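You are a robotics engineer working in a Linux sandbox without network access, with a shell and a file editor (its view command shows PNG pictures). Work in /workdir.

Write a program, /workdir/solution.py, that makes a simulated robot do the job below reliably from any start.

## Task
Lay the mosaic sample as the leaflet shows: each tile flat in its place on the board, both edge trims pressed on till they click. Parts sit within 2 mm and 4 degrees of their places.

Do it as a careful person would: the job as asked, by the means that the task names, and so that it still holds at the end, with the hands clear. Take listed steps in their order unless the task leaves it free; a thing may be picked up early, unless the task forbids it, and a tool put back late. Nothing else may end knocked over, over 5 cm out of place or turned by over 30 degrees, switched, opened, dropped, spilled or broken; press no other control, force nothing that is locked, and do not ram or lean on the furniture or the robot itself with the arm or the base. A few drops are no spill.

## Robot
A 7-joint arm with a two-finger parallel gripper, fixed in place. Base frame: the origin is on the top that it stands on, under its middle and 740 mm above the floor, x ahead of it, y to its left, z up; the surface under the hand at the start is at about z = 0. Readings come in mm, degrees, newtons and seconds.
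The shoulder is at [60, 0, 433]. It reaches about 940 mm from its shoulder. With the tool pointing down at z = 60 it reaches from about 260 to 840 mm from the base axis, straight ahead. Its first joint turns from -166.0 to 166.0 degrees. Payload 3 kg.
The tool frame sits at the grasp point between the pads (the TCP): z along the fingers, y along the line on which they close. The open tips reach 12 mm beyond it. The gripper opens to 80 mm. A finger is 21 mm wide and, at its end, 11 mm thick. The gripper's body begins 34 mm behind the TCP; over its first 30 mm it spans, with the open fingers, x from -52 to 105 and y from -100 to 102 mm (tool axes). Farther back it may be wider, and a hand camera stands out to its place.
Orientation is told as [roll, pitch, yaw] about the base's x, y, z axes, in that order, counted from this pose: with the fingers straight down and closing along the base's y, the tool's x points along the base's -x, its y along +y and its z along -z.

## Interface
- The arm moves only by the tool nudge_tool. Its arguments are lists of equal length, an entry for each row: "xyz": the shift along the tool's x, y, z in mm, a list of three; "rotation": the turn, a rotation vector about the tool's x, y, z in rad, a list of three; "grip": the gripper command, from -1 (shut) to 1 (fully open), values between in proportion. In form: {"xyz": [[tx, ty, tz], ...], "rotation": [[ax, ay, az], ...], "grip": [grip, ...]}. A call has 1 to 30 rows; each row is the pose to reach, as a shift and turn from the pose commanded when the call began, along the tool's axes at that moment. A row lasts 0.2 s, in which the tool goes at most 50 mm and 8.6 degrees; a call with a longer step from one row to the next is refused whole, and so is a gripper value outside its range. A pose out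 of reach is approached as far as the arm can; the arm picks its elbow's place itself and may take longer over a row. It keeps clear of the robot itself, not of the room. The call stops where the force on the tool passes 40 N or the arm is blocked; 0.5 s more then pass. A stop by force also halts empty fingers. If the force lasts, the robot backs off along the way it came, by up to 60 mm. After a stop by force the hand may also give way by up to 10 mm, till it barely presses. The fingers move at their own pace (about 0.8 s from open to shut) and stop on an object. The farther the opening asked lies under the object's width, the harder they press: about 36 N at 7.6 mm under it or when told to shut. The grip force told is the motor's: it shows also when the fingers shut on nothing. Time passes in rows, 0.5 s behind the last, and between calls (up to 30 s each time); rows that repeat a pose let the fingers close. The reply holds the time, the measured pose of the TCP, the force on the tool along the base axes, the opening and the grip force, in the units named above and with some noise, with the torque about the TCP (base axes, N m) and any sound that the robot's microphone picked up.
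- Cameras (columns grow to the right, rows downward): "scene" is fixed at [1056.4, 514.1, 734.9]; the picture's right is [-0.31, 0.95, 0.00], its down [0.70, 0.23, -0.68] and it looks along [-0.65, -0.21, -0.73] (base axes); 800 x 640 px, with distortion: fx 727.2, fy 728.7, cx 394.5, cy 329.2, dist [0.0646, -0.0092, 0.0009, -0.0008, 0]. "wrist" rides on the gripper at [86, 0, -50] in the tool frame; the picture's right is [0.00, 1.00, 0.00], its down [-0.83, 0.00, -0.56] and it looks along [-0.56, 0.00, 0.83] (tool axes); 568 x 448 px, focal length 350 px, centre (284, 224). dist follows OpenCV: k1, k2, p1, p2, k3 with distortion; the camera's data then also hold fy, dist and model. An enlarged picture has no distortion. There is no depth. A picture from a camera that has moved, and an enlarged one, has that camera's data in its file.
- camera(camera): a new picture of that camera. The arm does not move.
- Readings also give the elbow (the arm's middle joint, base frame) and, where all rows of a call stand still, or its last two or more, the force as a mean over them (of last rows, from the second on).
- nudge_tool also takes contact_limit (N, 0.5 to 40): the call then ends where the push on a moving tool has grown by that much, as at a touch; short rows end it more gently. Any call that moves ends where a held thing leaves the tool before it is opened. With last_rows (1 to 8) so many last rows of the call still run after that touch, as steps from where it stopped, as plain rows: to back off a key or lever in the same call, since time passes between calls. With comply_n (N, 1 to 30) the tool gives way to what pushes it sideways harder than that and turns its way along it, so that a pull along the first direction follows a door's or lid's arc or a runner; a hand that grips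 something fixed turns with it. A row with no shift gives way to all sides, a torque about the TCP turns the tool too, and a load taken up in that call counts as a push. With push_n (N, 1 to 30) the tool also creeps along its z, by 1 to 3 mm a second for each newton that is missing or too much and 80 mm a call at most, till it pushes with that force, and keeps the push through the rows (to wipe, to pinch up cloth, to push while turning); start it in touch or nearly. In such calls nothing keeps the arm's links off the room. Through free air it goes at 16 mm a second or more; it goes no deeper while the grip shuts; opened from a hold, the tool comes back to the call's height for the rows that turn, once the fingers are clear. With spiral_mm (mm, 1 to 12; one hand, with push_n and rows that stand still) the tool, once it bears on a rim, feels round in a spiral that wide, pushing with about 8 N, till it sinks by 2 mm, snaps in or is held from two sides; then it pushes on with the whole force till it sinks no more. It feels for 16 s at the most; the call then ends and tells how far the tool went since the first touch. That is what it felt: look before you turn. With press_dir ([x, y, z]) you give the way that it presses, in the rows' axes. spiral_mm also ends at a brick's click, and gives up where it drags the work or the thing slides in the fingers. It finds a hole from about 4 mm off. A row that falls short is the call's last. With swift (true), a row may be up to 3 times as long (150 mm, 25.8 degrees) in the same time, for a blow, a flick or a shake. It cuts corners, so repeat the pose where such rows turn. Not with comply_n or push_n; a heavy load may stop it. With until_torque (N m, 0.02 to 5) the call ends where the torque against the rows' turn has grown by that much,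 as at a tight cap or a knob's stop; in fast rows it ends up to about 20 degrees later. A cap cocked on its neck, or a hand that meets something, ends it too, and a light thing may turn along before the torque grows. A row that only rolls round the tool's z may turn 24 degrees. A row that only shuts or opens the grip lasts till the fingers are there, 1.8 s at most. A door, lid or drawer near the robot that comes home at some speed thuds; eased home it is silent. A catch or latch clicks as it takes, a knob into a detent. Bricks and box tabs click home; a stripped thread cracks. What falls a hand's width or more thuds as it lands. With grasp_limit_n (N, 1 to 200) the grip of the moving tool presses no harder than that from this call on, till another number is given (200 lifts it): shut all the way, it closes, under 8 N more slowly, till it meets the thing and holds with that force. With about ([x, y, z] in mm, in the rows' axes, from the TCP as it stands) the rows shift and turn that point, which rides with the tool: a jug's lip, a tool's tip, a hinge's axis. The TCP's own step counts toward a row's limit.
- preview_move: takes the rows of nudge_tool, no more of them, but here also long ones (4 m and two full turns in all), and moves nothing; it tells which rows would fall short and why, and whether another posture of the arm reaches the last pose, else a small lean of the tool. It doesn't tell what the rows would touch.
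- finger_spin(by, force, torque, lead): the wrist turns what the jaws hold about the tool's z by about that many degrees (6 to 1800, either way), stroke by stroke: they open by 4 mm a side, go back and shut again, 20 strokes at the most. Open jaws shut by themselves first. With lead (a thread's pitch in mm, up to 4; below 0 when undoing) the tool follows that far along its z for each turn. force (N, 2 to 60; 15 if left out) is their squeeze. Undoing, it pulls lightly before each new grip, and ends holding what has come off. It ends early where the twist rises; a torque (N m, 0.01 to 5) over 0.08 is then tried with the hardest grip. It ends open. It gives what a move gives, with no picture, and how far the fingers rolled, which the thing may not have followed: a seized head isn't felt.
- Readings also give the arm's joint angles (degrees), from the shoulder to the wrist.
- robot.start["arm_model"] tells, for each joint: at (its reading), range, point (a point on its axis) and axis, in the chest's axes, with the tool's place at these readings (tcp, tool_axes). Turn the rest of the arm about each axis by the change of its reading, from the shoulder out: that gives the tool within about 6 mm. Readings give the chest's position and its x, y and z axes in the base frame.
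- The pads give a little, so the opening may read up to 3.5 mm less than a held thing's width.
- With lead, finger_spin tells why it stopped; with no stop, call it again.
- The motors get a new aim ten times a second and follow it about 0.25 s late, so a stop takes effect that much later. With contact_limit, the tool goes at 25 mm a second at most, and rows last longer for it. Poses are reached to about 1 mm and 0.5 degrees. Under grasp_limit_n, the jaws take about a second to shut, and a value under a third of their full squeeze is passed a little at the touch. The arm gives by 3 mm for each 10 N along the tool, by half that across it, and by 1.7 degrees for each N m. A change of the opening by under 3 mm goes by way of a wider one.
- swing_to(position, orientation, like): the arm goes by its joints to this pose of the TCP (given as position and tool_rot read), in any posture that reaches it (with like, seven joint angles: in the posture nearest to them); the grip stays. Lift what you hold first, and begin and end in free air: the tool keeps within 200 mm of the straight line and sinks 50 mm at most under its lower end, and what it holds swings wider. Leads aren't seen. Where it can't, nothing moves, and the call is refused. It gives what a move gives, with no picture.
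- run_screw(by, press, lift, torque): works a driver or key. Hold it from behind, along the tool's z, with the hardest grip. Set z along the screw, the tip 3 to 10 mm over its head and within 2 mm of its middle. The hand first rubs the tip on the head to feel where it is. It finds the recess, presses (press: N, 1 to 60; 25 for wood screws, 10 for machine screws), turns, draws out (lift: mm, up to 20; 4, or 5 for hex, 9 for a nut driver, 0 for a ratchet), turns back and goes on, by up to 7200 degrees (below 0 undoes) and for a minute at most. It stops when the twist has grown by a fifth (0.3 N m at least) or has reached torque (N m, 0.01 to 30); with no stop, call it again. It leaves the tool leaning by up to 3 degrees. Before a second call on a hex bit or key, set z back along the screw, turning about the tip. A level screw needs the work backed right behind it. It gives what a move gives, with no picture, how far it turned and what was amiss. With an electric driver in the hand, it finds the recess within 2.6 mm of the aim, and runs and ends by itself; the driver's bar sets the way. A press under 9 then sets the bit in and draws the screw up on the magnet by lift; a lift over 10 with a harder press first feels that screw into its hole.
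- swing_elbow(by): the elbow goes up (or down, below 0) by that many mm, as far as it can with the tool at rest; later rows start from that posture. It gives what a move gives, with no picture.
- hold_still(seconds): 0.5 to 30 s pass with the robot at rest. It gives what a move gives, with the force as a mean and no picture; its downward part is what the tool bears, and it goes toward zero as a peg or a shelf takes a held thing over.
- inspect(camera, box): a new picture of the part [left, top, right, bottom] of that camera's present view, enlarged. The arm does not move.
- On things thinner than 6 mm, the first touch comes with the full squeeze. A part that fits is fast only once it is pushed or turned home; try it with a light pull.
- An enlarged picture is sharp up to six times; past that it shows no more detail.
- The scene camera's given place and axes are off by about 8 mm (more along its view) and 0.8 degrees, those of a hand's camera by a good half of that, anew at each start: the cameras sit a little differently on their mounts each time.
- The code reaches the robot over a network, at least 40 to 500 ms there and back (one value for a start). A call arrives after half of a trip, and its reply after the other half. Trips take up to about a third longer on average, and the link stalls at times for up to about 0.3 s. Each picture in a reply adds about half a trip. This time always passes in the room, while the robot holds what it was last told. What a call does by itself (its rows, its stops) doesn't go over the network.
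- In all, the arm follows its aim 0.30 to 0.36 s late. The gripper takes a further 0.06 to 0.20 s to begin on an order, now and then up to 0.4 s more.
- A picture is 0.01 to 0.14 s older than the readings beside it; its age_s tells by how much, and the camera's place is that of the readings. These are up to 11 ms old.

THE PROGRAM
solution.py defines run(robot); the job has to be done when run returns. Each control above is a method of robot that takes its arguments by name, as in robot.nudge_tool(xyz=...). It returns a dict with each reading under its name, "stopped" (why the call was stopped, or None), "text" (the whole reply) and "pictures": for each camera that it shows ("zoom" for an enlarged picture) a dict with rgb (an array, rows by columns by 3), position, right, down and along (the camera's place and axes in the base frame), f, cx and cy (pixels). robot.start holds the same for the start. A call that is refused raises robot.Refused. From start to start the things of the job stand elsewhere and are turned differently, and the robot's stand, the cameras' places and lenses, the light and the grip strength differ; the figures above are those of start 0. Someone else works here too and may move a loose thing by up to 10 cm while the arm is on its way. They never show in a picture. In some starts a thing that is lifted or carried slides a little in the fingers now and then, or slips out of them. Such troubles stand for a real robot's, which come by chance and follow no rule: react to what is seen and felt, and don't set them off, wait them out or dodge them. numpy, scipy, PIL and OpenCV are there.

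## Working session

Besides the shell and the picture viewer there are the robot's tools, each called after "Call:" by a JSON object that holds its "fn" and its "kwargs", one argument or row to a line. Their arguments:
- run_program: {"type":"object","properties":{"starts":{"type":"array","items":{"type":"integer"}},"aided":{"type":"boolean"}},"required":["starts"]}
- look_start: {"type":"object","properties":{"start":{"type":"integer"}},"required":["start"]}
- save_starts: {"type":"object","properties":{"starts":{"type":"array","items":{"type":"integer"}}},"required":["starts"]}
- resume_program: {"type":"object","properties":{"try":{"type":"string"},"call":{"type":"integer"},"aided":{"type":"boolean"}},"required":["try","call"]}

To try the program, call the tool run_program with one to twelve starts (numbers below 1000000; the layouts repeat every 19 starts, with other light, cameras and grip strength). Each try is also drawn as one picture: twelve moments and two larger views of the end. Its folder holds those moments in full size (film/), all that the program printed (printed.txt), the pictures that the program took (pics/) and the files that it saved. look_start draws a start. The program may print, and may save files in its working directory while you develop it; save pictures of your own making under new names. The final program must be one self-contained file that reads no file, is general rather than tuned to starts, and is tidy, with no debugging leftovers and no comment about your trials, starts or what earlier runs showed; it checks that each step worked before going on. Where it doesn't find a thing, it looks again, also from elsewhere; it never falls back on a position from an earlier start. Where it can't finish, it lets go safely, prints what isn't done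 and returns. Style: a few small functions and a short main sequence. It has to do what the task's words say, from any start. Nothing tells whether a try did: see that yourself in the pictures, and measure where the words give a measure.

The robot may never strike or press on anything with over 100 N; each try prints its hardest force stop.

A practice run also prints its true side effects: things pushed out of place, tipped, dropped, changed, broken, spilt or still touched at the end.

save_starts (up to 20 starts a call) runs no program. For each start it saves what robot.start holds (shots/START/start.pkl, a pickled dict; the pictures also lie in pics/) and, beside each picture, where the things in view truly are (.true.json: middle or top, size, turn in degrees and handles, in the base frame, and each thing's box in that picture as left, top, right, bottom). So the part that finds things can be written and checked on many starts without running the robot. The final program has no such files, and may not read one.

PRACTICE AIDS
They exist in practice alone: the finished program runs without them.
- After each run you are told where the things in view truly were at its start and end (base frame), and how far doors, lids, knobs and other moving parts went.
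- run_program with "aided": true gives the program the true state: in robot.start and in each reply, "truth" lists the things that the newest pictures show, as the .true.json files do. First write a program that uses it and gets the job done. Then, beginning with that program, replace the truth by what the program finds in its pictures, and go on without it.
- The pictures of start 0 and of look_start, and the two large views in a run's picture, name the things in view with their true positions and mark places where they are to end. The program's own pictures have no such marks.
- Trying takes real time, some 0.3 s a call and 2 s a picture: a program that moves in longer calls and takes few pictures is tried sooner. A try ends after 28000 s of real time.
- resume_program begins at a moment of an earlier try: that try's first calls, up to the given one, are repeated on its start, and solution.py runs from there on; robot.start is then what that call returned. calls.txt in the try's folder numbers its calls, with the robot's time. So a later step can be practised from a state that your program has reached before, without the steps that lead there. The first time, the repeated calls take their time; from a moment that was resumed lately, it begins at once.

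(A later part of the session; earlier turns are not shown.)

```bash
cd /workdir/dev; cat src/80_bench.py src/85_look.py
```

```text
# ---------------------------------------------------------------- what the robot knows of the bench

@dataclass(eq=False)
class Part:
    colour: str
    size: tuple
    place: np.ndarray            # its frame when laid, in the board's frame
    pose: np.ndarray = None      # where it lies, if known
    laid: bool = False
    dropped: bool = False        # it may lie anyhow, and its pose is only a guess
    misses: int = 0              # grips that failed on it

    def __str__(self):
        return f"{self.colour} {NAMES[self.size]}"

    def body(self, pose=None, margin=0.0):
        return apply(self.pose if pose is None else pose, lattice(*bounds(self.size, margin), 8))

    def lies_flat(self, pose):
        return abs(self.body(pose)[:, 2].max() - self.size[2]) < 3


class Bench:
    """The board, the leaflet and the parts, kept up to date from the cameras."""

    def __init__(self, robot):
        self.robot, self.arm = robot, Arm(robot)
        self.parts = [Part(colour, size, frame(x, y, BOARD_TOP + size[2], yaw))
                      for colour, size, (x, y, yaw) in STEPS]
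        self.board = self.leaflet = None
        self.held = self.in_hand = None
        self.camera_error = {"wrist": np.eye(4), "scene": np.eye(4)}
        self.mount = inverse(self.arm.hand) @ camera_frame(robot.start["pictures"]["wrist"])
        self.table = None            # a patch known to be table top
        self.record = None           # a spot, and the view of the board from there after the last step
        self.searched = []           # places where a close look did not find the part expected
        self.surveys = 0

    # ---- room

    @property
    def middle(self):
        return apply(self.board, BOARD_MIDDLE)

    def board_points(self, margin=0.0):
        return apply(self.board, BOARD_MIDDLE + lattice(*bounds(BOARD_SIZE, margin), 40))

    def leaflet_points(self):
        face = on_sheet(lattice((-SHEET_WIDTH / 2 - 6, -8), (SHEET_WIDTH / 2 + 6, SHEET_LENGTH + 6), 40))
        return apply(self.leaflet, np.r_[face, lattice((-215, 0, 0), (215, LEAFLET_DEPTH + 5, 0), 40)])

    def over_table(self, points):
        return (self.table.find_simplex(np.reshape(points, (len(points), -1))[:, :2]) >= 0).all()

    def room(self, points):
        """How far some points stay from the leaflet, the wall behind it and the robot's stand."""
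        gaps = [box_distance(points, *box).min() + 5 for box in STAND]
        if self.leaflet is not None:
            x, y, z = apply(inverse(self.leaflet), points).T
            lean = np.radians(SHEET_LEAN)
            outside = [z * np.sin(lean) - y * np.cos(lean), abs(x) - SHEET_WIDTH / 2, z - SHEET_LENGTH * np.cos(lean) - 3]
            gaps += [np.max(outside, 0).min() - 4, LEAFLET_DEPTH + 30 - y.max()]
        return min(gaps)

    def hand_room(self, spot):
        points = HAND if self.held is None else np.r_[HAND, self.held.body(self.in_hand)]
        return self.room(apply(frame(*spot), points))

    def load_height(self, spot):
        """The height of the held part's lowest point."""
        return np.inf if self.held is None else self.held.body(frame(*spot) @ self.in_hand)[:, 2].min()

    def gap(self, points, but):
        """How far some points stay from the board and from all parts but one."""
        things = [(part.pose, part.size) for part in self.parts if part.pose is not None and part is not but]
        things.append((self.board @ frame(*BOARD_MIDDLE), BOARD_SIZE))
        things.append((self.board @ frame(z=BOARD_TOP + GRID_SIZE[2]), GRID_SIZE))
        things += [(self.board @ frame(x, y, BOARD_TOP + STUD_SIZE[2]), STUD_SIZE)
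                   for x in (-STUD_X, STUD_X) for y in (-STUD_Y, STUD_Y)]
        return min(box_distance(apply(inverse(pose), points), *bounds(size)).min() for pose, size in things)

    # ---- moving about

    def ways(self, start, goal):
        """Lists of stops between two spots, low and direct ones first."""
        lowest = max(start[2], goal[2], CARRY)
        for z in [lowest] + [z for z in (130, 220, 330) if z > lowest]:
            if z < 140:
                yield [at_height(start, z), at_height(goal, z)]
            for towards in ([] if self.board is None else [self.middle]) + [None]:
                first, last = (gate(at_height(spot, max(spot[2], CARRY)),
                                    azimuth(spot if towards is None else towards - spot[:3] + SHOULDER))
                               for spot in (start, goal))
                for turning in [None, first, last] if towards is None else [None, first, last, towards]:
                    turn = [] if turning is None else [np.r_[turning[:2], z, spot[3], 0] for spot in (start, goal)]
                    yield [at_height(start, first[2]), first, at_height(first, z), *turn,
                           at_height(last, z), last, at_height(goal, last[2])]

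    def routes(self, goal):
        """Free paths to a spot. Those that carry a part past the table's edge come last."""
        start, known, risky = self.arm.spot, [], []
        room = min(15, self.hand_room(start) - 1, self.hand_room(goal) - 1)
        height = min(34, self.load_height(start) - 1, self.load_height(goal) - 1)
        near = min(NEAR, radius(start) - 25) - 10
        for stops, shape in itertools.product(self.ways(start, goal), (line, arc)):
            legs = [(a, b) for a, b in itertools.pairwise([start, *stops, goal]) if abs(b - a).max() > 0.5]
            path = np.array([spot for leg in legs for spot in shape(*leg, 38)] + [goal])
            if any(old.shape == path.shape and abs(old - path).max() < 20 for old in known):
                continue
            known.append(path)
            if all(in_reach(spot, bool(self.arm.side), near) and self.hand_room(spot) > room
                   and self.load_height(spot) > height for spot in path if abs(spot - start)[:2].max() > 1):
                if self.held is None or self.over_table(path):
                    yield list(path)
                else:
                    risky.append(list(path))
        yield from risky

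    def travel(self, goal, *onward):
        """Move to a spot, provided that the arm can get there and then on to the further spots."""
        for path in itertools.islice(self.routes(goal), 5):
            if self.arm.can_follow(path + list(onward)):
                return self.arm.follow(path + [goal])
        return False

    def swing_wrist(self, side, roll):
        """Change the wrist's posture at a roomy place between the stand and the board."""
        places = []
        for heading in azimuth(self.middle) + np.array([0, 15, -15, 30, -30, 45, -45]):
            facing = frame(*SHOULDER[:2], 130, heading)
            yaw = heading + np.clip(roll, ROLL_RANGE[0] + 10, ROLL_RANGE[1] - 10)
            swept = [np.r_[apply(facing, point), yaw, 0] for point in ((350, 0, 0), (400, -100 * (side or self.arm.side), 0))]
            places.append((min(50, *map(self.hand_room, swept)) - abs(heading - azimuth(self.middle)) / 5, swept[0]))
        place = max(places, key=lambda option: option[0])[1]
        if not self.travel(place):
            self.arm.rise(130)
        return self.arm.spot[2] > 100 and self.arm.swing(place, side)

    def go(self, goal, *onward):
        """Travel to a spot in the posture that suits it, and straighten the arm out where there is room."""
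        arm, roll = self.arm, goal[3] - azimuth(goal)
        side = -1 if roll > 45 + 20 * arm.side else 1
        if radius(goal) >= NEAR and not (side == arm.side and all(in_reach(spot, True) for spot in (goal, *onward))):
            side = 0
        if arm.side not in (0, side) and not self.swing_wrist(0, arm.spot[3] - azimuth(arm.spot)):
            return False
        if arm.side != side and not self.swing_wrist(side, roll):
            return False
        arrived = self.travel(goal, *onward)
        if not arrived and side == 0 and arm.twisted and self.board is not None:
            arrived = self.swing_wrist(0, arm.spot[3] - azimuth(arm.spot)) and self.travel(goal, *onward)
        if arrived and arm.twisted and goal[2] > 160 and self.hand_room(goal) > 70:
            arm.untwist()
        return arrived

    # ---- looking

    def look(self, camera="wrist", box=None):
        """A new view, with the robot itself and what it holds masked out."""
        height, width = self.robot.start["pictures"][camera]["rgb"].shape[:2]
        picture = self.robot.inspect(camera=camera, box=box or [0, 0, width, height])["pictures"]["zoom"]
        view = View(picture, camera_frame(picture) @ self.camera_error[camera])
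        hand, half = self.arm.hand, self.arm.width / 2
        finger = np.r_[lattice((-13, half - 2, -15), (13, half + 15, -15)), lattice((-15, half - 2, 36), (15, half + 36, 36))]
        for side in (1, -1):
            view.hide(apply(hand, finger * (1, side, 1)))
        for box in STAND:
            view.hide(lattice(*box, 50))
        if self.held is not None:
            view.hide(self.held.body(hand @ self.in_hand, 4))
        if camera == "scene":
            joints = [SHOULDER, self.arm.reply["elbow"], apply(hand, (0, 0, 230))]
            for link in itertools.pairwise(joints):
                view.hide(np.concatenate([lattice(np.subtract(end, 80), np.add(end, 80)) for end in link]))
            view.hide(apply(hand, HAND))
        return view

    def hide_laid(self, view):
        for part in self.parts:
            if part.laid:
                view.hide(part.body(margin=2))
        return view

    def laid_edges(self, eye):
        """The edges of the laid tiles that stand out against the joints, in the board's frame."""
        return [apply(part.place, edge) for part in self.parts if part.laid and part.colour not in ("black", "gold")
                for edge in part_edges(part.size, apply(inverse(part.place), eye))]

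    def note_parts(self, view, middle, span):
        """Bring the loose parts' poses up to date from a view; returns the sighting of each one seen."""
        view.hide(self.leaflet_points())
        view.hide(self.board_points(3))
        self.hide_laid(view)
        sightings = find_tiles(view, middle, span) + find_trims(view, middle, span)
        parts = [part for part in self.parts if not part.laid and part is not self.held]
        costs = []
        for part in parts:
            hidden = part.pose is not None and sample(view.clear, view.project(part.body())).mean() < 0.8
            costs.append([self.misfit(part, seen) for seen in sightings] + [4.5 if hidden else 6.5] * len(parts))
        matched = {parts[row]: sightings[column] for row, column in zip(*linear_sum_assignment(costs))
                   if column < len(sightings)}
        for part, seen in matched.items():
            part.pose = seen.pose if seen.whole else part.pose
        view.sightings = sightings
        return matched

    def misfit(self, part, seen):
        """How badly a sighting suits a part. At its last place glare is forgiven; elsewhere it must be plain."""
        if seen.size != part.size:
            return 100.0
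        colour = 1 if part.size == TRIM else np.linalg.norm((seen.colour - COLOURS[part.colour]) / (0.22, 0.07, 0.35))
        moved = 100 if part.pose is None else np.linalg.norm(part.pose[:2, 3] - seen.pose[:2, 3])
        if moved < 25 and seen.score > 0.65:
            return (colour if part.dropped else min(colour, 1.8)) + moved / 50
        if moved < 180 and seen.score > (0.65 if part.dropped else 0.78) and seen.whole:
            doubt = sum(np.linalg.norm(point - seen.pose[:2, 3]) < 25 for point in self.searched)
            return colour + 2 + 5 * (1 - seen.score) + 2 * doubt
        return 100.0


# ---------------------------------------------------------------- looking round

def look_spots(bench, point, yaws, offsets, lean=0.0):
    """Reachable spots that face a point from the given (distance, height) offsets, with nothing between."""
    for (distance, z), yaw in itertools.product(offsets, yaws):
        spot = make_spot(at_height(point - distance * frame(yaw=yaw)[:3, 0], z), yaw, lean)
        sight_line = np.linspace((frame(*spot) @ bench.mount)[:3, 3], point, 30)
        if in_reach(spot) and bench.hand_room(spot) > 15 and bench.room(sight_line) > 3:
            yield spot


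def go_to_one(bench, spots, tries=6):
    """Move to the first of some spots that the arm can get to."""
    return any(bench.go(spot) for spot in itertools.islice(spots, tries))


def yaws_near(yaw, step=30):
    return yaw + np.array(sorted(range(-180, 180, step), key=abs))


def find_fixtures(bench):
    """Find the board and the leaflet roughly: with the scene camera, else from over where that points."""
    bench.arm.rise(340)
    views = [bench.look("scene")]
    aim = views[0].point_at(views[0].centre, 0)
    spots = (np.r_[SHOULDER[:2] + reach * frame(yaw=azimuth(aim) + turn)[:2, 0], 340, azimuth(aim) + roll, 0]
             for reach, turn in ((400, 0), (580, 0), (400, -25), (400, 25)) for roll in (0, 90, 180, -90))
    while True:
        for view in views:
            if bench.leaflet is None:
                bench.leaflet = find_pattern(view, LEAFLET_PATTERN)
            if bench.board is None:
                bench.board = find_pattern(view, BOARD_PATTERN)
        if bench.board is not None and bench.leaflet is not None:
            return
        if not go_to_one(bench, spots):
            raise Trouble("the board or the leaflet is nowhere to be seen")
        views = [bench.look("scene"), bench.look()]


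def measure_board(bench, mount_spread):
    """Fit the board's frame, and the seat of the hand camera, to views from all sides."""
    views, rolls = [], [-90, 0, 90, 180]
    for roll in rolls if bench.arm.spot[3] - azimuth(bench.arm.spot) < 45 else rolls[::-1]:
        for offset in ((50, 200), (0, 85)) if roll % 180 or not views else ((0, 85), (50, 200)):
            yaws = azimuth(bench.middle) + roll + np.array([0, 12, -12])
            if go_to_one(bench, look_spots(bench, bench.middle, yaws, [offset])):
                views.append(bench.look())
    rough = [find_pattern(view, BOARD_PATTERN) for view in views if view.camera[2, 3] > 200]
    rough = [unframe(inverse(bench.board) @ pose) for pose in rough if pose is not None]
    if len(views) < 4 or not rough:
        return False
    set_board(bench, bench.board @ frame(*np.median(rough, 0)))
    changes, _, share = fit_edges(
        [(bench.hide_laid(view), board_edges) for view in views],
        lambda c, view: (bench.board @ frame(c[0], c[1], 0, c[2]), view.camera @ frame(*c[3:])),
        np.r_[20, 20, 5, np.repeat([5, 0.6], 3) * mount_spread], (12, 8, 4, 2, 1.2, 1.2), signed=True)
    measure_board.dbg = changes, share, len(views), len(rough)
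    if share > 0.6:
        set_board(bench, bench.board @ frame(changes[0], changes[1], 0, changes[2]))
        bench.camera_error["wrist"] = bench.camera_error["wrist"] @ frame(*changes[3:])
    return share > 0.6


def set_board(bench, pose):
    bench.board = pose
    for part in bench.parts:
        if part.laid:
            part.pose = pose @ part.place


def fit_level(looks, pose, reaches, **options):
    """Slide and turn a frame on the table till its edges fit. Returns it, its errors and the share that fits."""
    changes, errors, share = fit_edges(looks, lambda c, view: (pose @ frame(c[0], c[1], 0, c[2]), view.camera),
                                       np.ones(3) * reaches[0], reaches, **options)
    return pose @ frame(changes[0], changes[1], 0, changes[2]), errors, share


def measure_leaflet(bench):
    yaws = yaws_near(unframe(bench.leaflet)[3] + 90, 20)
    for spot in itertools.islice(look_spots(bench, apply(bench.leaflet, (0, -15, 5)), yaws, [(150, 320), (220, 320)], 10), 4):
        if bench.go(spot):
            view = bench.look()
            rough = find_pattern(view, LEAFLET_PATTERN)
            if rough is not None:
                pose, _, share = fit_level([(view, leaflet_edges)], rough, (8, 5, 4), spacing=10)
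                bench.leaflet = pose if share > 0.3 else rough
                return True
    return False


def correct_scene_camera(bench):
    """Shift the scene camera till it sees the board and the leaflet where the hand camera found them."""
    view = bench.look("scene")
    pairs = [(pattern[0][::10], pose, find_pattern(view, pattern))
             for pattern, pose in ((BOARD_PATTERN, bench.board), (LEAFLET_PATTERN, bench.leaflet))]

    def cost(changes):
        misses = [view.project(apply(pose, points), view.camera @ frame(*changes)) - view.project(apply(seen, points))
                  for points, pose, seen in pairs if seen is not None]
        return np.concatenate([changes / (8, 8, 14, 0.8, 0.8, 0.8)] + [miss.ravel() / 8 for miss in misses])

    bench.camera_error["scene"] = frame(*least_squares(cost, np.zeros(6)).x)
    correct_scene_camera.dbg = unframe(bench.camera_error["scene"]), [seen is not None for _, _, seen in pairs]


def survey(bench, wanted):
    """Look from high up, from one place after another, till the wanted parts are found."""
    lookouts = list(itertools.product((0, 180, 90), (0, -280, 280)))
    for _ in lookouts:
        if all(part.pose is not None for part in wanted):
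            break
        turn, along = lookouts[bench.surveys % len(lookouts)]
        bench.surveys += 1
        point = bench.middle + bench.leaflet[:3, :3] @ (along, 80, 0)
        if go_to_one(bench, look_spots(bench, point, yaws_near(azimuth(point) + turn), [(100, 300), (200, 300)])):
            bench.note_parts(bench.look(), point, 400)
            bench.note_parts(bench.look("scene"), bench.middle, 540)
    return all(part.pose is not None for part in wanted)


def keep_record(bench):
    """Take a view of the board, against which anything that falls on it will show."""
    spots = look_spots(bench, bench.middle, yaws_near(bench.arm.spot[3]), [(60, 200)])
    if not go_to_one(bench, spots):
        raise Trouble("the board cannot be looked over")
    view = bench.look()
    for part in bench.parts:
        if part.pose is not None and not part.laid:
            view.hide(part.body(margin=6))
    bench.record = bench.arm.spot, view


def get_ready(bench):
    find_fixtures(bench)
    aloft = bench.arm.spot
    if not (measure_board(bench, 1) or measure_board(bench, 1)):
        raise Trouble("the board cannot be made out clearly")
    if not measure_leaflet(bench):
        raise Trouble("the leaflet cannot be made out clearly")
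    bench.go(aloft)
    correct_scene_camera(bench)
    bench.note_parts(bench.look("scene"), bench.middle, 540)
    survey(bench, bench.parts)
    tiles = [part.body(margin=10) for part in bench.parts if part.pose is not None and part.size != TRIM]
    bench.table = Delaunay(np.concatenate([*tiles, bench.board_points(), bench.leaflet_points(), [(0, 0, 0)]])[:, :2])
    keep_record(bench)


def sight(bench, part):
    """Measure a loose part from close by. False, and its pose forgotten, if it is not about there."""
    tried = []
    for _ in range(5):
        before = part.pose[:3, 3]
        yaws = [grasp.spot[3] for grasp in grasps(bench, part, part.pose)] + list(yaws_near(bench.arm.spot[3]))
        yaws = [yaw for yaw in yaws if all(abs(wrap(yaw - old)) > 50 for old in tried)]
        offsets = [(0, 90), (45, 130)] * (part.size != TRIM and not tried) + [(45, 170), (110, 190), (150, 240), (220, 240)]
        if not go_to_one(bench, look_spots(bench, before, yaws, offsets), 12):
            break
        view = bench.look()
        seen = bench.note_parts(view, before, 240).get(part)
        if seen is None:
            tried.append(bench.arm.spot[3])
        elif np.linalg.norm(seen.pose[:3, 3] - before) < 25:
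            part.pose = seen.pose
            if part.size != TRIM:
                looks = [(view, lambda eye: part_edges(part.size, eye))]
                pose, _, share = fit_level(looks, seen.pose, (3, 2, 1.2), spacing=3)
                part.pose = pose if share > 0.5 else seen.pose
            sight.dbg = seen.score, seen.whole, seen.colour, part.pose
            return True
        else:
            tried = []
    bench.searched.append(part.pose[:2, 3])
    part.pose = None
    return False


# ---------------------------------------------------------------- finding a part that fell

def change_on_board(bench, part):
    """The rough pose of a part that has come to lie on or against the board since the record, or None."""
    spot, before = bench.record
    if not bench.go(spot):
        return None
    now, ground = bench.look(), ground_grid(bench.middle, 210, 28.0)
    clear = np.all([sample(view.clear, view.project(ground)) > 0.99 for view in (before, now)], 0)
    old, new = (cv2.GaussianBlur(sample(tints(view.rgb), view.project(ground)), (0, 0), 0.8) for view in (before, now))
    change = np.linalg.norm(new - old - np.median((new - old)[clear], 0), axis=2)
    near = box_distance(apply(inverse(bench.board), ground) - BOARD_MIDDLE, *bounds(BOARD_SIZE)) < part.size[0] / 2 + 20
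    likeness = np.float32(ramp(change, 0.08, 0.25) * clear * near)
    eye = now.camera[:3, 3] - bench.middle
    score, _, yaw, at = best_stencil(likeness, [part.size], eye[:2] / eye[2])
    change_on_board.dbg = score
    return frame(*ground[at[1], at[0]], yaw) if score > 0.25 else None


def fit_freely(bench, part, rough):
    """Fit a part's pose, however it may lean, to views from three sides. None if nothing fits."""
    looks, first = [], bench.arm.spot[3]
    offsets = [(70, 200), (130, 220)] if part.size == TRIM else [(10, 120), (60, 150), (130, 200)]
    for turn in (0, 120, 240):
        if go_to_one(bench, look_spots(bench, rough[:3, 3], first + turn + np.array([0, 25, -25]), offsets)):
            view = bench.look()
            looks.append((view, edge_field(view, 2.0)))
    spread = (25, 9, 12, 5, 9, 12) if part.size == TRIM else (9, 9, 12, 14, 24, 24)
    pose, score = search_pose(looks, part.size, rough, spread, 15000) if looks else (None, 0)
    fit_freely.dbg = score, len(looks)
    return pose if score > 0.25 else None


def find_dropped(bench, part):
    """Find how a part lies that slipped out or did not seat: at the board, else on the table."""
    rough = change_on_board(bench, part)
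    pose = None if rough is None else fit_freely(bench, part, rough)
    if pose is None and (sight(bench, part) or survey(bench, [part])):
        pose = fit_freely(bench, part, part.pose)
    if pose is not None:
        x, y, _, yaw, _, _ = unframe(pose)
        part.pose = frame(x, y, part.size[2], yaw) if part.lies_flat(pose) else pose
    part.dropped = part.pose is None
```

```bash
cd /workdir/dev; cat src/90_job.py
```

```text
# ---------------------------------------------------------------- picking up and putting down

SQUEEZE = 15         # newtons
RELEASE = 38.8       # the hand's height with the fingertips just above laid tiles
SKIM = 2.5           # the fingertips keep this far above the table


@dataclass
class Grasp:
    spot: np.ndarray
    opening: float
    width: float = None          # what the fingers should close to; unknown for a rough pinch


def low_spot(point, yaw, lean):
    """The spot over a point in which the lowest corner of the fingertips is as high as that point."""
    corner = apply(frame(lean=lean), (10.5 * np.sign(lean), 0, -TIP))
    return make_spot(at_height(point, point[2] - corner[2]), yaw, lean)


def fits(bench, part, spot, opening, margin=0.0):
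    """Whether the hand has room at a low spot, touching nothing but the given part."""
    further = spot + np.r_[margin * frame(yaw=azimuth(spot))[:3, 0], 0, 0]
    hand, tips = (apply(frame(*spot), points) for points in (HAND, fingers(opening)))
    return (hand[:, 2].min() > 7 and in_reach(spot) and in_reach(further) and bench.room(hand) > 6 + margin
            and min(bench.room(tips), bench.gap(tips, part)) > 0.7 + margin / 3 and bench.gap(hand, part) > 5)


def grasps(bench, part, pose, margin=0.0):
    """The square grips on a part that lies flat at a pose, best first. A trim is held so that one end shows."""
    aside, depth = (-14, 5.0) if part.size == TRIM else (0, 6.5)
    found = []
    for quarter, spare in itertools.product((0, 2) if part.size == TRIM else range(4), (14, 8)):
        turned, width = pose @ frame(yaw=90 * quarter) @ frame(aside, 0, -depth), part.size[1 - quarter % 2]
        spot = low_spot(turned[:3, 3], unframe(turned)[3], 0)
        if fits(bench, part, spot, width + spare, margin):
            gap = bench.gap(apply(frame(*spot), fingers(width + spare)), part)
            cost = abs(spot[3] - bench.arm.spot[3]) / 180 + (width > part.size[1]) + 30 / bench.hand_room(spot)
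            found.append((cost + (14 - spare) / 3 + 10 / (gap + 3), Grasp(spot, width + spare, width)))
    return [grasp for _, grasp in sorted(found, key=lambda option: option[0])]


def cross_sections(part):
    """Lines across a part that join two opposite sides, as (awkwardness, middle, yaw, width)."""
    face = lattice((-part.size[0] / 2, -part.size[1] / 2, 0), (part.size[0] / 2, part.size[1] / 2, 0), 1.5)
    for turn, aside in itertools.product(np.arange(0, 360, 7.5), np.linspace(-1, 1, 7)):
        x, y, _ = apply(frame(yaw=-turn), face).T
        x = x - aside * (x.max() - 8)
        gripped, near = abs(x) < 8, y[abs(x) < 14]
        span = abs(face[gripped][y[gripped].argmax()] - face[gripped][y[gripped].argmin()])
        if (span > np.subtract(part.size, 2)).any() and np.ptp(near) < (30 if part.size == TRIM else 72):
            section = part.pose @ frame(yaw=turn) @ frame(-x.mean(), (near.max() + near.min()) / 2)
            top = section[2, 3] - abs(section[2, 1]) * np.ptp(near) / 2
            yield abs(wrap(turn, 90)) / 12 + 3 * abs(aside), at_height(section[:3, 3], top), unframe(section)[3], np.ptp(near)


def pinches(bench, part):
    """Rough grips, good enough to move a part: off its middle, askew or leaning. The plainest come first."""
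    options = itertools.product((0, 12, -12, 20, -20, -24, 28, 34), cross_sections(part))
    depths = (7.5,) if part.lies_flat(part.pose) else (7.5, 6, 4.5, 3)
    for lean, (_, top, yaw, width) in sorted(options, key=lambda option: abs(option[0]) / 10 + option[1][0]):
        for depth, spare in itertools.product(depths, (14, 8)):
            spot = low_spot(at_height(top, max(top[2] - depth, SKIM)), yaw, lean)
            if fits(bench, part, spot, width + spare):
                yield Grasp(spot, width + spare)
                break


def is_handy(bench, part, pose):
    """Whether a part at that pose would lie well on the table, where it is easy to grip."""
    return (bench.over_table(part.body(pose)) and radius(pose[:3, 3]) > 280
            and bench.room(part.body(pose)) > 20 and bool(grasps(bench, part, pose, 15)))


def pushes(bench, part):
    """Paths along which the shut fingers shove a part over the table, to where it can be gripped."""
    for distance, quarter in itertools.product((30, 45, 60, 80, 110), range(4)):
        facing = part.pose @ frame(yaw=90 * quarter)
        way = np.linspace(0, distance, 12)[:, None] * facing[:3, 0]
        swept = np.concatenate([part.body() + shift for shift in way[1:]])
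        if (grasps(bench, part, frame(*way[-1]) @ part.pose, 5) and bench.over_table(swept)
                and bench.gap(swept, part) > 3 and bench.room(swept) > 8):
            behind = at_height(apply(facing, (-part.size[quarter % 2] / 2 - 15, 0, 0)), SKIM)
            for lean, turn in itertools.product((0, 10, -10, 20, -20), (0, 180, 14, -14, 166, 194)):
                path = [low_spot(behind + shift, unframe(facing)[3] + turn, leaning)
                        for shift, leaning in zip(way, np.linspace(lean, 0, len(way)))]
                if all(fits(bench, part, spot, 0) for spot in path):
                    yield path


def shove(bench, part):
    """Push a part that cannot be gripped out of its corner. False if there is no way to."""
    arm = bench.arm
    arm.opening = 0
    for path in itertools.islice(pushes(bench, part), 10):
        if bench.go(at_height(path[0], path[0][2] + 20), *path):
            arm.grip(0)
            if not arm.lower(path[0][2], 4):
                arm.follow(path, contact_limit=8)
                part.pose = frame(*(arm.spot - path[0])[:2]) @ part.pose
            arm.rise(CARRY)
            return True
    return False


def measure_hold(bench):
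    """See how far along the fingers the gripped part sits. False if it does not sit squarely."""
    part = bench.held
    view = bench.look(box=None if part.size == TRIM else [142, 224, 426, 448])
    view.clear[2:-2, 2:-2] = 1
    view.camera = bench.mount @ bench.camera_error["wrist"]
    spread = np.r_[abs(bench.in_hand[0, :3]) * 9, 0, 0, 0]
    pose, score = search_pose([(view, edge_field(view, 2.0))], part.size, bench.in_hand, spread, 120)
    shift = pose[0, 3] - bench.in_hand[0, 3]
    bench.in_hand[0, 3] += shift if part.size == TRIM or abs(shift) > 1.5 else shift / 2
    measure_hold.dbg = shift, score
    return score > 0.3


def pick(bench, part, grasp):
    """Grip the part below the hand and lift it. True if it sits squarely in the fingers."""
    arm, rough, square = bench.arm, grasp.width is None, False
    arm.grip(grasp.opening)
    if not arm.lower(grasp.spot[2], 4) or not part.lies_flat(part.pose):
        if not rough:
            arm.settle(grasp.spot, (0.6, 0.8, 0.4))
        arm.grip(0, grasp_limit_n=SQUEEZE * (2 if rough and part.size == TRIM else 1))
        if arm.width > 11:
            bench.held, bench.in_hand = part, inverse(arm.hand) @ part.pose
        if arm.width > 11 and not rough and abs(arm.width + 0.8 - grasp.width) < 2:
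            x, _, z, yaw, _, _ = unframe(bench.in_hand)
            bench.in_hand = frame(x, 0, z, 90 * round(yaw / 90))
            square = measure_hold(bench)
    if bench.held is None:
        arm.grip(grasp.opening)
        part.misses += 1
        part.dropped = not part.lies_flat(part.pose) or part.misses % 3 == 0
    arm.rise(max(CARRY, grasp.spot[2] + 35))
    return square


def still_held(bench):
    """False if the hand is empty. A part that has slipped out is expected somewhere below it."""
    if bench.held is not None and bench.arm.width < 8:
        x, y, _, yaw, _, _ = unframe(bench.arm.hand @ bench.in_hand)
        bench.held.pose, bench.held.dropped = frame(x, y, bench.held.size[2], yaw), True
        bench.held = None
    return bench.held is not None


def let_go(bench, pose, spare):
    bench.arm.grip(bench.arm.width + spare)
    bench.held.pose, bench.held = pose, None


def free_patches(bench):
    """Spots and poses for laying the held part on the table, near by and well within reach."""
    part, start, taken = bench.held, bench.arm.spot, []
    roll = start[3] - azimuth(start)
    points = sorted((start[:3] + shift for shift in lattice((-400, -400, 0), (400, 400, 0), 20) if np.linalg.norm(shift) > 30),
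                    key=lambda point: np.linalg.norm(point - start[:3]) + 2 * max(abs(radius(point) - 520) - 180, 0))
    for clearance, point, turn in itertools.product((25, 12), points, (0, 40 * np.sign(45 - roll))):
        spot = low_spot(at_height(point, SKIM), azimuth(point) + roll + turn, start[4])
        x, y, _, yaw, _, _ = unframe(frame(*spot) @ bench.in_hand)
        pose = frame(x, y, part.size[2], yaw)
        if (all(np.linalg.norm(point - old) > 50 for old in taken) and bench.gap(part.body(pose), part) > clearance
                and is_handy(bench, part, pose) and fits(bench, part, spot, bench.arm.width + 20)):
            taken.append(point)
            yield spot, pose


def set_down(bench):
    """Lay the held part on a free patch of the table."""
    arm = bench.arm
    for spot, pose in itertools.islice(free_patches(bench), 12):
        arrived = bench.go(at_height(spot, CARRY), spot)
        if arrived:
            arm.lower(spot[2], 4)
        if still_held(bench) and arrived:
            let_go(bench, pose, 14)
        if bench.held is None:
            arm.rise(CARRY)
            return
    raise Trouble(f"there is no room to put the {bench.held} down")


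def approach(bench, options):
    """Bring the hand over the first of some grips that the arm can reach, and return that."""
    for grasp in options:
        bench.arm.opening = min(grasp.opening, 80)
        if bench.go(at_height(grasp.spot, grasp.spot[2] + 24), grasp.spot):
            return grasp
    return None


def fetch(bench, part):
    """One try at getting a part into the hand. True if it sits there squarely."""
    if part.dropped:
        find_dropped(bench, part)
        if part.pose is not None and np.linalg.norm((bench.board @ part.place - part.pose)[:3, 3]) < 3:
            if press_home(bench, part):
                return False
    if not survey(bench, [part]):
        raise Trouble(f"the {part} is nowhere to be seen")
    if part.lies_flat(part.pose) and not sight(bench, part):
        return False
    flat = part.lies_flat(part.pose)
    grasp = approach(bench, grasps(bench, part, part.pose)[part.misses // 2:]) if flat else None
    if grasp is None and flat and part.size == TRIM and shove(bench, part):
        return False
    grasp = grasp or approach(bench, itertools.islice(pinches(bench, part), part.misses // 2, 40))
    if grasp is None and flat:
        shove(bench, part)
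    return grasp is not None and pick(bench, part, grasp)


# ---------------------------------------------------------------- laying

def laying_spots(bench, part, in_hand):
    """The hand's spots that bring a part over its place, those that face the board's middle first."""
    options = []
    for turn in range(0, 360, 90 if part.size[0] == part.size[1] else 180):
        hand = bench.board @ part.place @ frame(yaw=turn) @ inverse(in_hand)
        spot = make_spot(at_height(hand[:3, 3], CARRY), unframe(hand)[3])
        if in_reach(spot) and bench.hand_room(at_height(spot, RELEASE)) > 7:
            options.append((abs(spot[3] - bench.arm.spot[3]) / 4 + apply(inverse(hand), bench.middle)[0], spot))
    return [spot for _, spot in sorted(options, key=lambda option: option[0])]


def board_in_place(bench):
    """Check the board from where the hand is; if it has moved, find it anew and return False."""
    view = bench.look()
    looks = [(bench.hide_laid(copy.deepcopy(view)), board_edges), (view, bench.laid_edges)]
    pose, errors, share = fit_level(looks, bench.board, (4, 2, 1.2), signed=True)
    moved = abs(unframe(inverse(bench.board) @ pose)[[0, 1, 3]])
    board_in_place.dbg = moved, errors, share
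    if share > 0.6 and (moved < 1 + 2 * errors).all():
        return True
    if not measure_board(bench, 0.1):
        bench.board = None
        find_fixtures(bench)
        if not measure_board(bench, 0.1):
            raise Trouble("the board cannot be made out clearly")
    keep_record(bench)
    return False


def feel_height(arm, point, force):
    """Press the shut fingertips down on a point; returns how far above it they meet something."""
    spot = np.r_[point[:2], point[2] + TIP, arm.spot[3:]]
    arm.move(at_height(spot, arm.spot[2]))
    arm.lower(spot[2] - 4 - 0.3 * force, force, 1.5)
    height = arm.hand[2, 3] - spot[2]
    arm.rise(spot[2] + max(height, 0) + 8)
    return height


def press_home(bench, part):
    """Press on a part at its place, a trim till it clicks, and feel whether it lies at its proper height."""
    arm, pose = bench.arm, bench.board @ part.place
    arm.opening = 0
    arm.rise(CARRY - 6)
    if not go_to_one(bench, [make_spot(at_height(pose[:3, 3], CARRY - 6), yaw) for yaw in yaws_near(arm.spot[3], 90)]):
        return False
    arm.grip(0)
    if part.size == TRIM:
        heights = [feel_height(arm, apply(pose, (x, 0, 0)), 20) for x in (0, -STUD_X, STUD_X)]
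        part.laid = max(heights[1:]) < 0.9 and min(heights) > -1.5
    else:
        heights = [feel_height(arm, pose[:3, 3], 4)]
        part.laid = abs(heights[0]) < 0.8
    press_home.dbg = heights, arm.sounds
    arm.sounds = ""
    part.pose, part.dropped = pose, not part.laid
    arm.rise(CARRY)
    return part.laid


def carry(bench, part):
    """Bring the held part over its place; returns the hand's spot there, or None."""
    for _ in range(3):
        for spot in laying_spots(bench, part, bench.in_hand):
            arrived = bench.go(spot, at_height(spot, RELEASE))
            if not still_held(bench):
                return None
            if arrived:
                if board_in_place(bench):
                    return spot
                break
        if not still_held(bench):
            return None
    return None


def thread_on(arm, spot):
    """Lower a trim till its holes take the studs, shifting it lengthways while it only stands on them."""
    for shift in (0, -1.3, 1.3, -2.6, 2.6, 0):
        arm.settle(at_height(spot, RELEASE + 4) + np.r_[shift * frame(*spot)[:3, 0], 0, 0], (0.4, 0.35, 0.5))
        arm.lower(RELEASE - 0.3, 4, 1)
        thread_on.dbg = shift, arm.hand[2, 3]
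        if arm.hand[2, 3] < RELEASE + 1 or arm.width < 8:
            return


def place(bench, part):
    """Lower the held part to its place, let it drop in and press it home."""
    arm, spot = bench.arm, carry(bench, part)
    if spot is None:
        return
    arm.settle(spot, (1.5, 1.5, 1.5), 0.25 if part.size == TRIM else 0.5)
    if arm.lower(RELEASE + (4 if part.size == TRIM else 1), 4) and arm.spot[2] > RELEASE + 5:
        arm.rise(CARRY)
        return
    if part.size == TRIM:
        thread_on(arm, spot)
    else:
        arm.settle(at_height(spot, max(RELEASE, arm.spot[2] - 1)), (0.35, 0.35, 0.4))
    let_go(bench, bench.board @ part.place, 7)
    arm.rise(CARRY - 6)
    press_home(bench, part)


def lay(bench, part):
    """Lay one part, starting over whenever a step has not worked."""
    for _ in range(14):
        if fetch(bench, part):
            place(bench, part)
        if still_held(bench):
            set_down(bench)
        if part.laid:
            keep_record(bench)
            return
    raise Trouble(f"the {part} could not be laid")


def check_work(bench):
    """Feel over the finished mosaic once more; a part that does not lie home no longer counts as laid."""
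    board_in_place(bench)
    for part in bench.parts:
        press_home(bench, part)


def stand_clear(bench):
    """Put down whatever is still in the hand, and take the hand up."""
    if still_held(bench):
        bench.arm.lower(SKIM + TIP, 4)
        let_go(bench, None, 14)
    bench.arm.rise(CARRY + 20)
    if bench.record is not None:
        bench.go(bench.record[0])


def run(robot):
    bench = Bench(robot)
    try:
        get_ready(bench)
        for _ in range(3):
            for part in bench.parts:
                if not part.laid:
                    lay(bench, part)
            check_work(bench)
            if all(part.laid for part in bench.parts):
                break
    except (Trouble, robot.Refused) as trouble:
        print("Stopped:", trouble)
    stand_clear(bench)
    left = [str(part) for part in bench.parts if not part.laid]
    print("Not laid: " + ", ".join(left) if left else "All tiles and both trims are laid.")
```

```bash
cd /workdir/dev; cat overlay.py build.py trace.lst an.sh tr.sh cl.py t10.py t11.py kin.py p2.py
```

```text
# ======== development overlay
import pickle, time, traceback, sys, functools
np.set_printoptions(precision=2, suppress=True, linewidth=200)
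LOG, STACK, G = [], [], {}
def _fmt(v):
    if isinstance(v, Part): return str(v)
    if isinstance(v, Bench) or isinstance(v, Arm) or isinstance(v, View): return ''
    if isinstance(v, Grasp): return f'G{v.spot.round(1)} o{v.opening}'
    if isinstance(v, np.ndarray): return str(unframe(v).round(1)) if v.shape == (4, 4) else str(v.round(2))
    if isinstance(v, (tuple, list)): return '(' + ' '.join(_fmt(a) for a in v) + ')'
    if isinstance(v, (float, np.floating)): return '%.2f' % v
    if callable(v): return ''
    return str(v)
def say(*a):
    G['out'].write('%4d %5.0f %s%s\n' % (G['n'], G['bench'].arm.reply['t'], ' ' * len(STACK), ' '.join(_fmt(x) for x in a))); G['out'].flush()
def _trace(f, show=True):
    @functools.wraps(f)
    def w(*a, **k):
        STACK.append(f.__name__); w.dbg = None; t = time.process_time()
        try: r = f(*a, **k)
        finally: STACK.pop()
        if show is True or (show and show(r)): say(f.__name__, *[x for x in a if not isinstance(x, list)][:2 if f.__name__ == 'go' else 9], '->', r, '' if w.dbg is None else w.dbg, '[%.1f]' % (time.process_time() - t) if time.process_time() - t > 4 else '')
        return r
    return w
for _n in TRACE:
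    if _n.lstrip('-') in globals(): globals()[_n.lstrip('-')] = _trace(globals()[_n.lstrip('-')], _n[0] != '-')
Bench.go = _trace(Bench.go, lambda r: not r)
Arm.settle = _trace(Arm.settle, lambda r: not r)
_look = Bench.look
def look(self, camera='wrist', box=None):
    v = _look(self, camera, box)
    LOG.append(dict(n=G['n'], tag='/'.join(STACK), cam=camera, view=v, hand=self.arm.hand, width=self.arm.width, truth=G.get('truth'), board=self.board, leaflet=self.leaflet, mount=self.mount, err=self.camera_error['wrist'],
        held=None if self.held is None else self.parts.index(self.held), in_hand=None if self.in_hand is None else self.in_hand.copy(), part=G.get('part'), parts=[(p.pose, p.laid) for p in self.parts]))
    return v
Bench.look = look
_note = Bench.note_parts
def note(self, view, *a):
    r = _note(self, view, *a)
    if 'sight' not in STACK: say('noted', len(r), 'missing', [p for p in self.parts if not p.laid and p.pose is None])
    return r
Bench.note_parts = note
_lay = lay
def lay(bench, part):
    G['part'] = bench.parts.index(part); say('=====', G['part'], part, part.pose); n = G['n']
    try: _lay(bench, part)
    except Trouble as t:
        say('TROUBLE', t); print('TROUBLE', t)
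        if bench.held is not None: raise
lay.__wrapped__ = _lay
_let_go = let_go
def let_go(bench, pose, spare):
    if HOLD_PICS and 'place' in STACK:
        STACK.append('held'); bench.look(box=None if bench.held.size == TRIM else [142, 224, 426, 448]); STACK.pop()
    _let_go(bench, pose, spare)
_init = Bench.__init__
def init(self, robot): _init(self, robot); G['bench'] = self
Bench.__init__ = init
class Spy:
    def __init__(s, r): s.r = r; s.start = r.start; s.Refused = r.Refused
    def __getattr__(s, name):
        def call(**k):
            r = getattr(s.r, name)(**k); G['n'] += 1
            if name == 'swing_to' and abs(r['joint angles'][2]) > 20: say('swing', r['joint angles'])
            if name == 'inspect': G['truth'] = r.get('truth')
            if name == 'preview_move' and r.get('would fall short'): say('preview', r['would fall short'][:110])
            if name == 'nudge_tool':
                if r.get('heard') and not 'press_home' in STACK: say('heard', r['heard'], '/'.join(STACK), r['position'])
                if r['stopped'] and not ('feel_height' in STACK and 'asked' in r['stopped']): say('STOP', '/'.join(STACK), r['stopped'].split(': ')[-1].split(';')[0][:40], r['position'], r['contact_force'], r['gripper_width'])
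                G['calls'].append((G['n'], '/'.join(STACK), {a: r[a] for a in ('t', 'position', 'tool_rot', 'contact_force', 'moment', 'gripper_width', 'joint angles')}))
            return r
        return call
_run = run
def run(robot):
    G.update(n=0, out=open('trace.txt', 'w'), calls=[]); t = time.time()
    try: _run(Spy(robot))
    except Exception: print(traceback.format_exc()[-700:]); say(traceback.format_exc())
    for l in LOG:
        v = l.pop('view'); l.update(png=cv2.imencode('.png', v.rgb.astype('u1'))[1], clear=cv2.imencode('.png', v.clear.astype('u1'))[1], f=v.focal, c=v.centre, camera=v.camera,
            sightings=[(s.size, s.pose, s.colour, s.score) for s in getattr(v, 'sightings', [])])
    pickle.dump((LOG, G['calls']), open('log.pkl', 'wb')); print('calls', G['n'], 'pics', len(LOG), 'real %.0f cpu %.0f' % (time.time() - t, time.process_time()))
HOLD_PICS = True
import glob,sys,re
src=''.join(open(f).read() for f in sorted(glob.glob('/workdir/dev/src/*.py')))
if 'final' in sys.argv:
    src=''.join(l for l in src.splitlines(True) if '.dbg' not in l and 'view.sightings' not in l)
else:
    extra=[a for a in sys.argv[1:] if a.endswith('.py')]
    src+=''.join(open(a).read() for a in extra)
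    src+='\nTRACE='+repr(open('/workdir/dev/trace.lst').read().split())+open('/workdir/dev/overlay.py').read()
compile(src,'solution.py','exec'); open('/workdir/solution.py','w').write(src); print(len(src.splitlines()),'lines')
find_fixtures measure_board measure_leaflet correct_scene_camera -survey sight shove pick measure_hold board_in_place -feel_height -place -carry press_home set_down find_dropped fit_freely change_on_board -keep_record thread_on -check_work
#!/bin/bash
# only the unusual lines of a trace; runs of previews and failed go's are counted
f=$(ls -d /workdir/runs/$(printf %03d $1)_start$2)/trace.txt
grep -v -E "survey  -> True|feel_height|=====|sight .*-> True|measure_hold  -> True|pick .*-> True|board_in_place  -> True|press_home.*-> True|find_fixtures|measure_leaflet  -> True|missing \(\)|thread_on.*\(0 |correct_scene|measure_board 1 -> True|STOP set_down the force|${4:-zzzz}" $f | sed -E 's/ +/ /g; s/would fall short: row [0-9, ]+//; s/ \(1 is at the shoulder\)//; s/; another pos.*//' | awk -v w=${3:-130} '/ preview /{p++; if(/body/)b++; else {match($0,/joint [0-9, ]+/); j=substr($0,RSTART,RLENGTH)}; next} / go .*False/{g++; last=$0; next} {if(p||g) print "   (" p+0 " previews, " b+0 " body " j "; " g+0 " go failed" substr(last,1,60) ")"; p=g=b=0; j=last=""; print substr($0,1,w)}'
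#!/bin/bash
# tr.sh RUN START [width] [exclude]
f=$(ls -d /workdir/runs/$(printf %03d $1)_start$2)/trace.txt
grep -v -E "survey  -> True|STOP place/feel|feel_height|${4:-zzzz}" $f | sed -E 's/ +/ /g; s/would fall short: row [0-9, ]+//; s/ \(1 is at the shoulder\)//; s/; another posture.*//' | cut -c1-${3:-150}
from lib import *
import sys
L,C=load(sys.argv[1],sys.argv[2])
for c in C:
    if int(sys.argv[3])<=c[0]<=int(sys.argv[4]):
        r=c[2]; print(c[0],c[1][-22:],np.round(r['position']).astype(int).tolist(),'rel %.0f lean %.0f'%(wrap(r['tool_rot'][2]-azimuth(r['position'])-47)+47,r['tool_rot'][1]),np.round(r['joint angles']).astype(int).tolist(),r['gripper_width'],'F%.0f'%np.linalg.norm(r['contact_force']))
from lib import *
from t6 import true_parts
import time,sys
ORDER=[1,0,3,2,5,4,7,6,9,8,10,11]
class Fake:
    def __init__(s,k): s.start=pickle.load(open(f'/workdir/shots/{k}/start.pkl','rb'))
def fake_bench(s):
    b=Bench(Fake(s)); T=truth(s); b.board=true_board(T); b.leaflet=true_leaflet(T)
    if b.leaflet is None:
        v=start_view(s,'scene'); b.leaflet=b.board@inverse(find_pattern(v,BOARD_PATTERN))@find_pattern(v,LEAFLET_PATTERN)
    P=true_parts(T); assert len(P)==12,(s,len(P))
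    for p,k in zip(b.parts,ORDER): assert P[k][0]==p.size; p.pose=P[k][1]
    tiles = [part.body(margin=10) for part in b.parts if part.size != TRIM]
    b.table = Delaunay(np.concatenate([*tiles, b.board_points(), b.leaflet_points(), [(0, 0, 0)]])[:, :2])
    return b
if __name__=='__main__':
  for s in map(int,sys.argv[1:]) if sys.argv[1:] else range(19):
    b=fake_bench(s)
    for i,p in enumerate(b.parts):
        g=grasps(b,p,p.pose)
        if not g:
            t=time.time(); sh=list(itertools.islice(shifts(b,p),16)); res='NONE'
            for k,start in enumerate(itertools.islice(pressing_spots(b,p),30)):
                slide=next((path for path in (line(start,start+x,5) for x in sh) if all(fits(b,p,q) for q in path[::-3])),None)
                if slide is not None: res='k%d at %s rel %.0f lean %.0f shift %s'%(k,apply(inverse(p.pose),start[:3])[:2].round(),start[3]-azimuth(start),start[4],(slide[-1]-start)[:2].round()); break
            print(s,i,p,p.pose[:2,3].round(),'r%.0f'%radius(p.pose[:3,3]),'shifts',len(sh),res,'%.1fs'%(time.time()-t))
        p.laid=True; p.pose=b.board@p.place
from t10 import *
for s in map(int,sys.argv[1:]) if sys.argv[1:] else range(19):
    b=fake_bench(s); out=[]
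    print(s,'wall from shoulder %.0f'%(LEAFLET_DEPTH+30-apply(inverse(b.leaflet),SHOULDER)[1]))
    for i,p in enumerate(b.parts):
        if not grasps(b,p,p.pose):
            t=time.time(); G=list(itertools.islice(pinches(b,p),8)); c=p.pose[:3,3]
            if G:
                g=G[0]; q=unframe(inverse(p.pose)@frame(*g.spot)); res='pinch n%d off %s twist %.0f lean %.0f rel %.0f open %.0f'%(len(G),q[:2].round(),wrap(q[3],90),g.spot[4],g.spot[3]-azimuth(g.spot),g.opening)
                class A(Arm):
                    def __init__(s): s.spot=at_height(g.spot,CARRY); s.reply=dict(position=s.spot[:3],tool_rot=[0,s.spot[4],s.spot[3]],gripper_width=g.opening-14)
                    def can_follow(s,p): return True
                    def follow(s,p,**k): s.spot=p[-1]; return True
                    twisted=False
                old=b.arm; b.arm=A(); b.held=p; b.in_hand=inverse(frame(*g.spot))@p.pose
                try: set_down(b); res+=' -> %s r%.0f'%((p.pose[:2,3]-c[:2]).round(),radius(p.pose[:3,3]))
                except Trouble as e: res+=' NOROOM'; b.held=None
                b.arm=old
            else:
                P=list(itertools.islice(pushes(b,p),4)); res='push n%d lean %.0f d %.0f'%(len(P),P[0][0][4],np.linalg.norm(P[0][-1][:2]-P[0][0][:2])) if P else 'NONE'
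            print('  ',i,p,c[:2].round(),'r%.0f'%radius(c),res,'%.1fs'%(time.time()-t))
        p.laid=True; p.pose=b.board@p.place
from lib import *
M=pickle.load(open('/workdir/shots/1/start.pkl','rb'))['arm_model']
def fk(q):
    T=np.eye(4); pts=[]
    for a,p,ax,qq in zip(M['at'],M['point'],M['axis'],q):
        pts.append(apply(T,p)+(0,0,433))
        R=np.eye(4); R[:3,:3]=Rotation.from_rotvec(np.radians(qq-a)*np.array(ax)/np.linalg.norm(ax)).as_matrix(); R[:3,3]=p-R[:3,:3]@p
        T=T@R
    E=np.eye(4); E[:3,:3]=np.array(M['tool_axes']).T; E[:3,3]=M['tcp']
    return frame(z=433)@T@E@TOOL_AXES,np.array(pts)
LO,HI=np.array(M['range']).T
def ik(H,like,w=1e-3):
    def c(q):
        D=inverse(H)@fk(q)[0]; return np.r_[D[:3,3],Rotation.from_matrix(D[:3,:3]).as_rotvec()*300,w*(q-like)]
    r=least_squares(c,np.clip(like,LO+1e-3,HI-1e-3),bounds=(LO,HI)); return r.x,np.linalg.norm(r.fun[:6])
if __name__=='__main__':
  for q in ([-105.6, 26.4, 59.0, 140.7, -44.3, 32.9, -108.1],[-123.5, 9.3, 76.0, 159.5, -26.4, 20.3, -19.8],[-136.9, 48.9, 82.4, 153.5, -74.6, 50.5, 11.2],[-126.2, -43.0, 98.0, 154.1, 71.1, 45.9, -85.9],[-138.7, 13.8, 128.7, 147.1, -31.1, 42.7, -84.0],[-78.4, 2.5, 41.4, 159.7, -5.6, 18.4, 4.1]):
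    q=np.array(q); H,P=fk(q); u=unframe(H); az=azimuth(u)
    q2,e=ik(H,np.array([az,15,0,145,0,20,az-u[3]]),1e-2)
    D=np.array([unframe(inverse(H)@fk(q+(q2-q)*k)[0]) for k in np.linspace(0,1,21)])
    print(u.round(),'elbow off',(frame(yaw=-az)[:3,:3]@(P[3]-SHOULDER)).round(),q2.round(),'dev',D.min(0).round(),D.max(0).round())

import re
def run(robot):
    bench = Bench(robot); arm = bench.arm; arm.opening = 40
    bench.board = frame(450, -35); bench.leaflet = frame(428, 359, 0, 10) @ frame(0, -96)
    def scan(name, start, way):
        ok = bench.go(start)
        path = [start + np.r_[way, 0, 0, 0] * k for k in range(1, 31)]
        s = robot.preview_move(**arm.rows(path)).get('would fall short')
        k = int(re.search(r'row (\d+)', s).group(1)) - 2 if s else 29
        print(name, ok, np.round(arm.reply['joint angles']).astype(int), 'last', path[k].round(), 'room %.1f' % bench.room(apply(frame(*path[k]), HAND)), '' if not s else 'body' if 'body' in s.split(';')[0] else 'joint')
    for y in (-100, 0, 150):
        scan('flat', make_spot((215, y, 30), 180), (-2, 0))
    scan('flat24', make_spot((205, 0, 30), 180, -24), (-2, 0))
    scan('end', make_spot((280, 0, 30), 90), (-2, 0))
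    scan('side', make_spot((50, -200, 30), 90), (0, 2))
    scan('side end', make_spot((50, -270, 30), 180), (0, 2))
    scan('lean42', make_spot((205, -40, 30), 0, 42), (-2, 0))
    scan('lean42', make_spot((205, 150, 30), 0, 42), (-2, 0))
    scan('high', make_spot((215, 0, 130), 180), (-2, 0))
    print(bench.go(make_spot((500, 0, 200), 90)), arm.reply['joint angles'])
```

```bash
cd /workdir; ls runs | tail -20; cd dev; python3 cl.py 025 $(ls ../runs | grep ^025 | head -1 | sed 's/.*start//') 0 200 | head -120
```

```text
018_start8
019_start8
022_start18
023_start19
023_start22
023_start23
023_start24
023_start25
023_start26
023_start27
023_start35
024_start19
024_start22
024_start23
024_start24
024_start25
024_start26
024_start27
024_start35
025_start18Traceback (most recent call last):
  File "/workdir/dev/cl.py", line 3, in <module>
    L,C=load(sys.argv[1],sys.argv[2])
        ~~~~^^^^^^^^^^^^^^^^^^^^^^^^^
  File "/workdir/dev/lib.py", line 26, in load
    L,C=pickle.load(open(d+'/log.pkl','rb'))
                    ~~~~^^^^^^^^^^^^^^^^^^^
FileNotFoundError: [Errno 2] No such file or directory: '/workdir/runs/025_start18/log.pkl'
```

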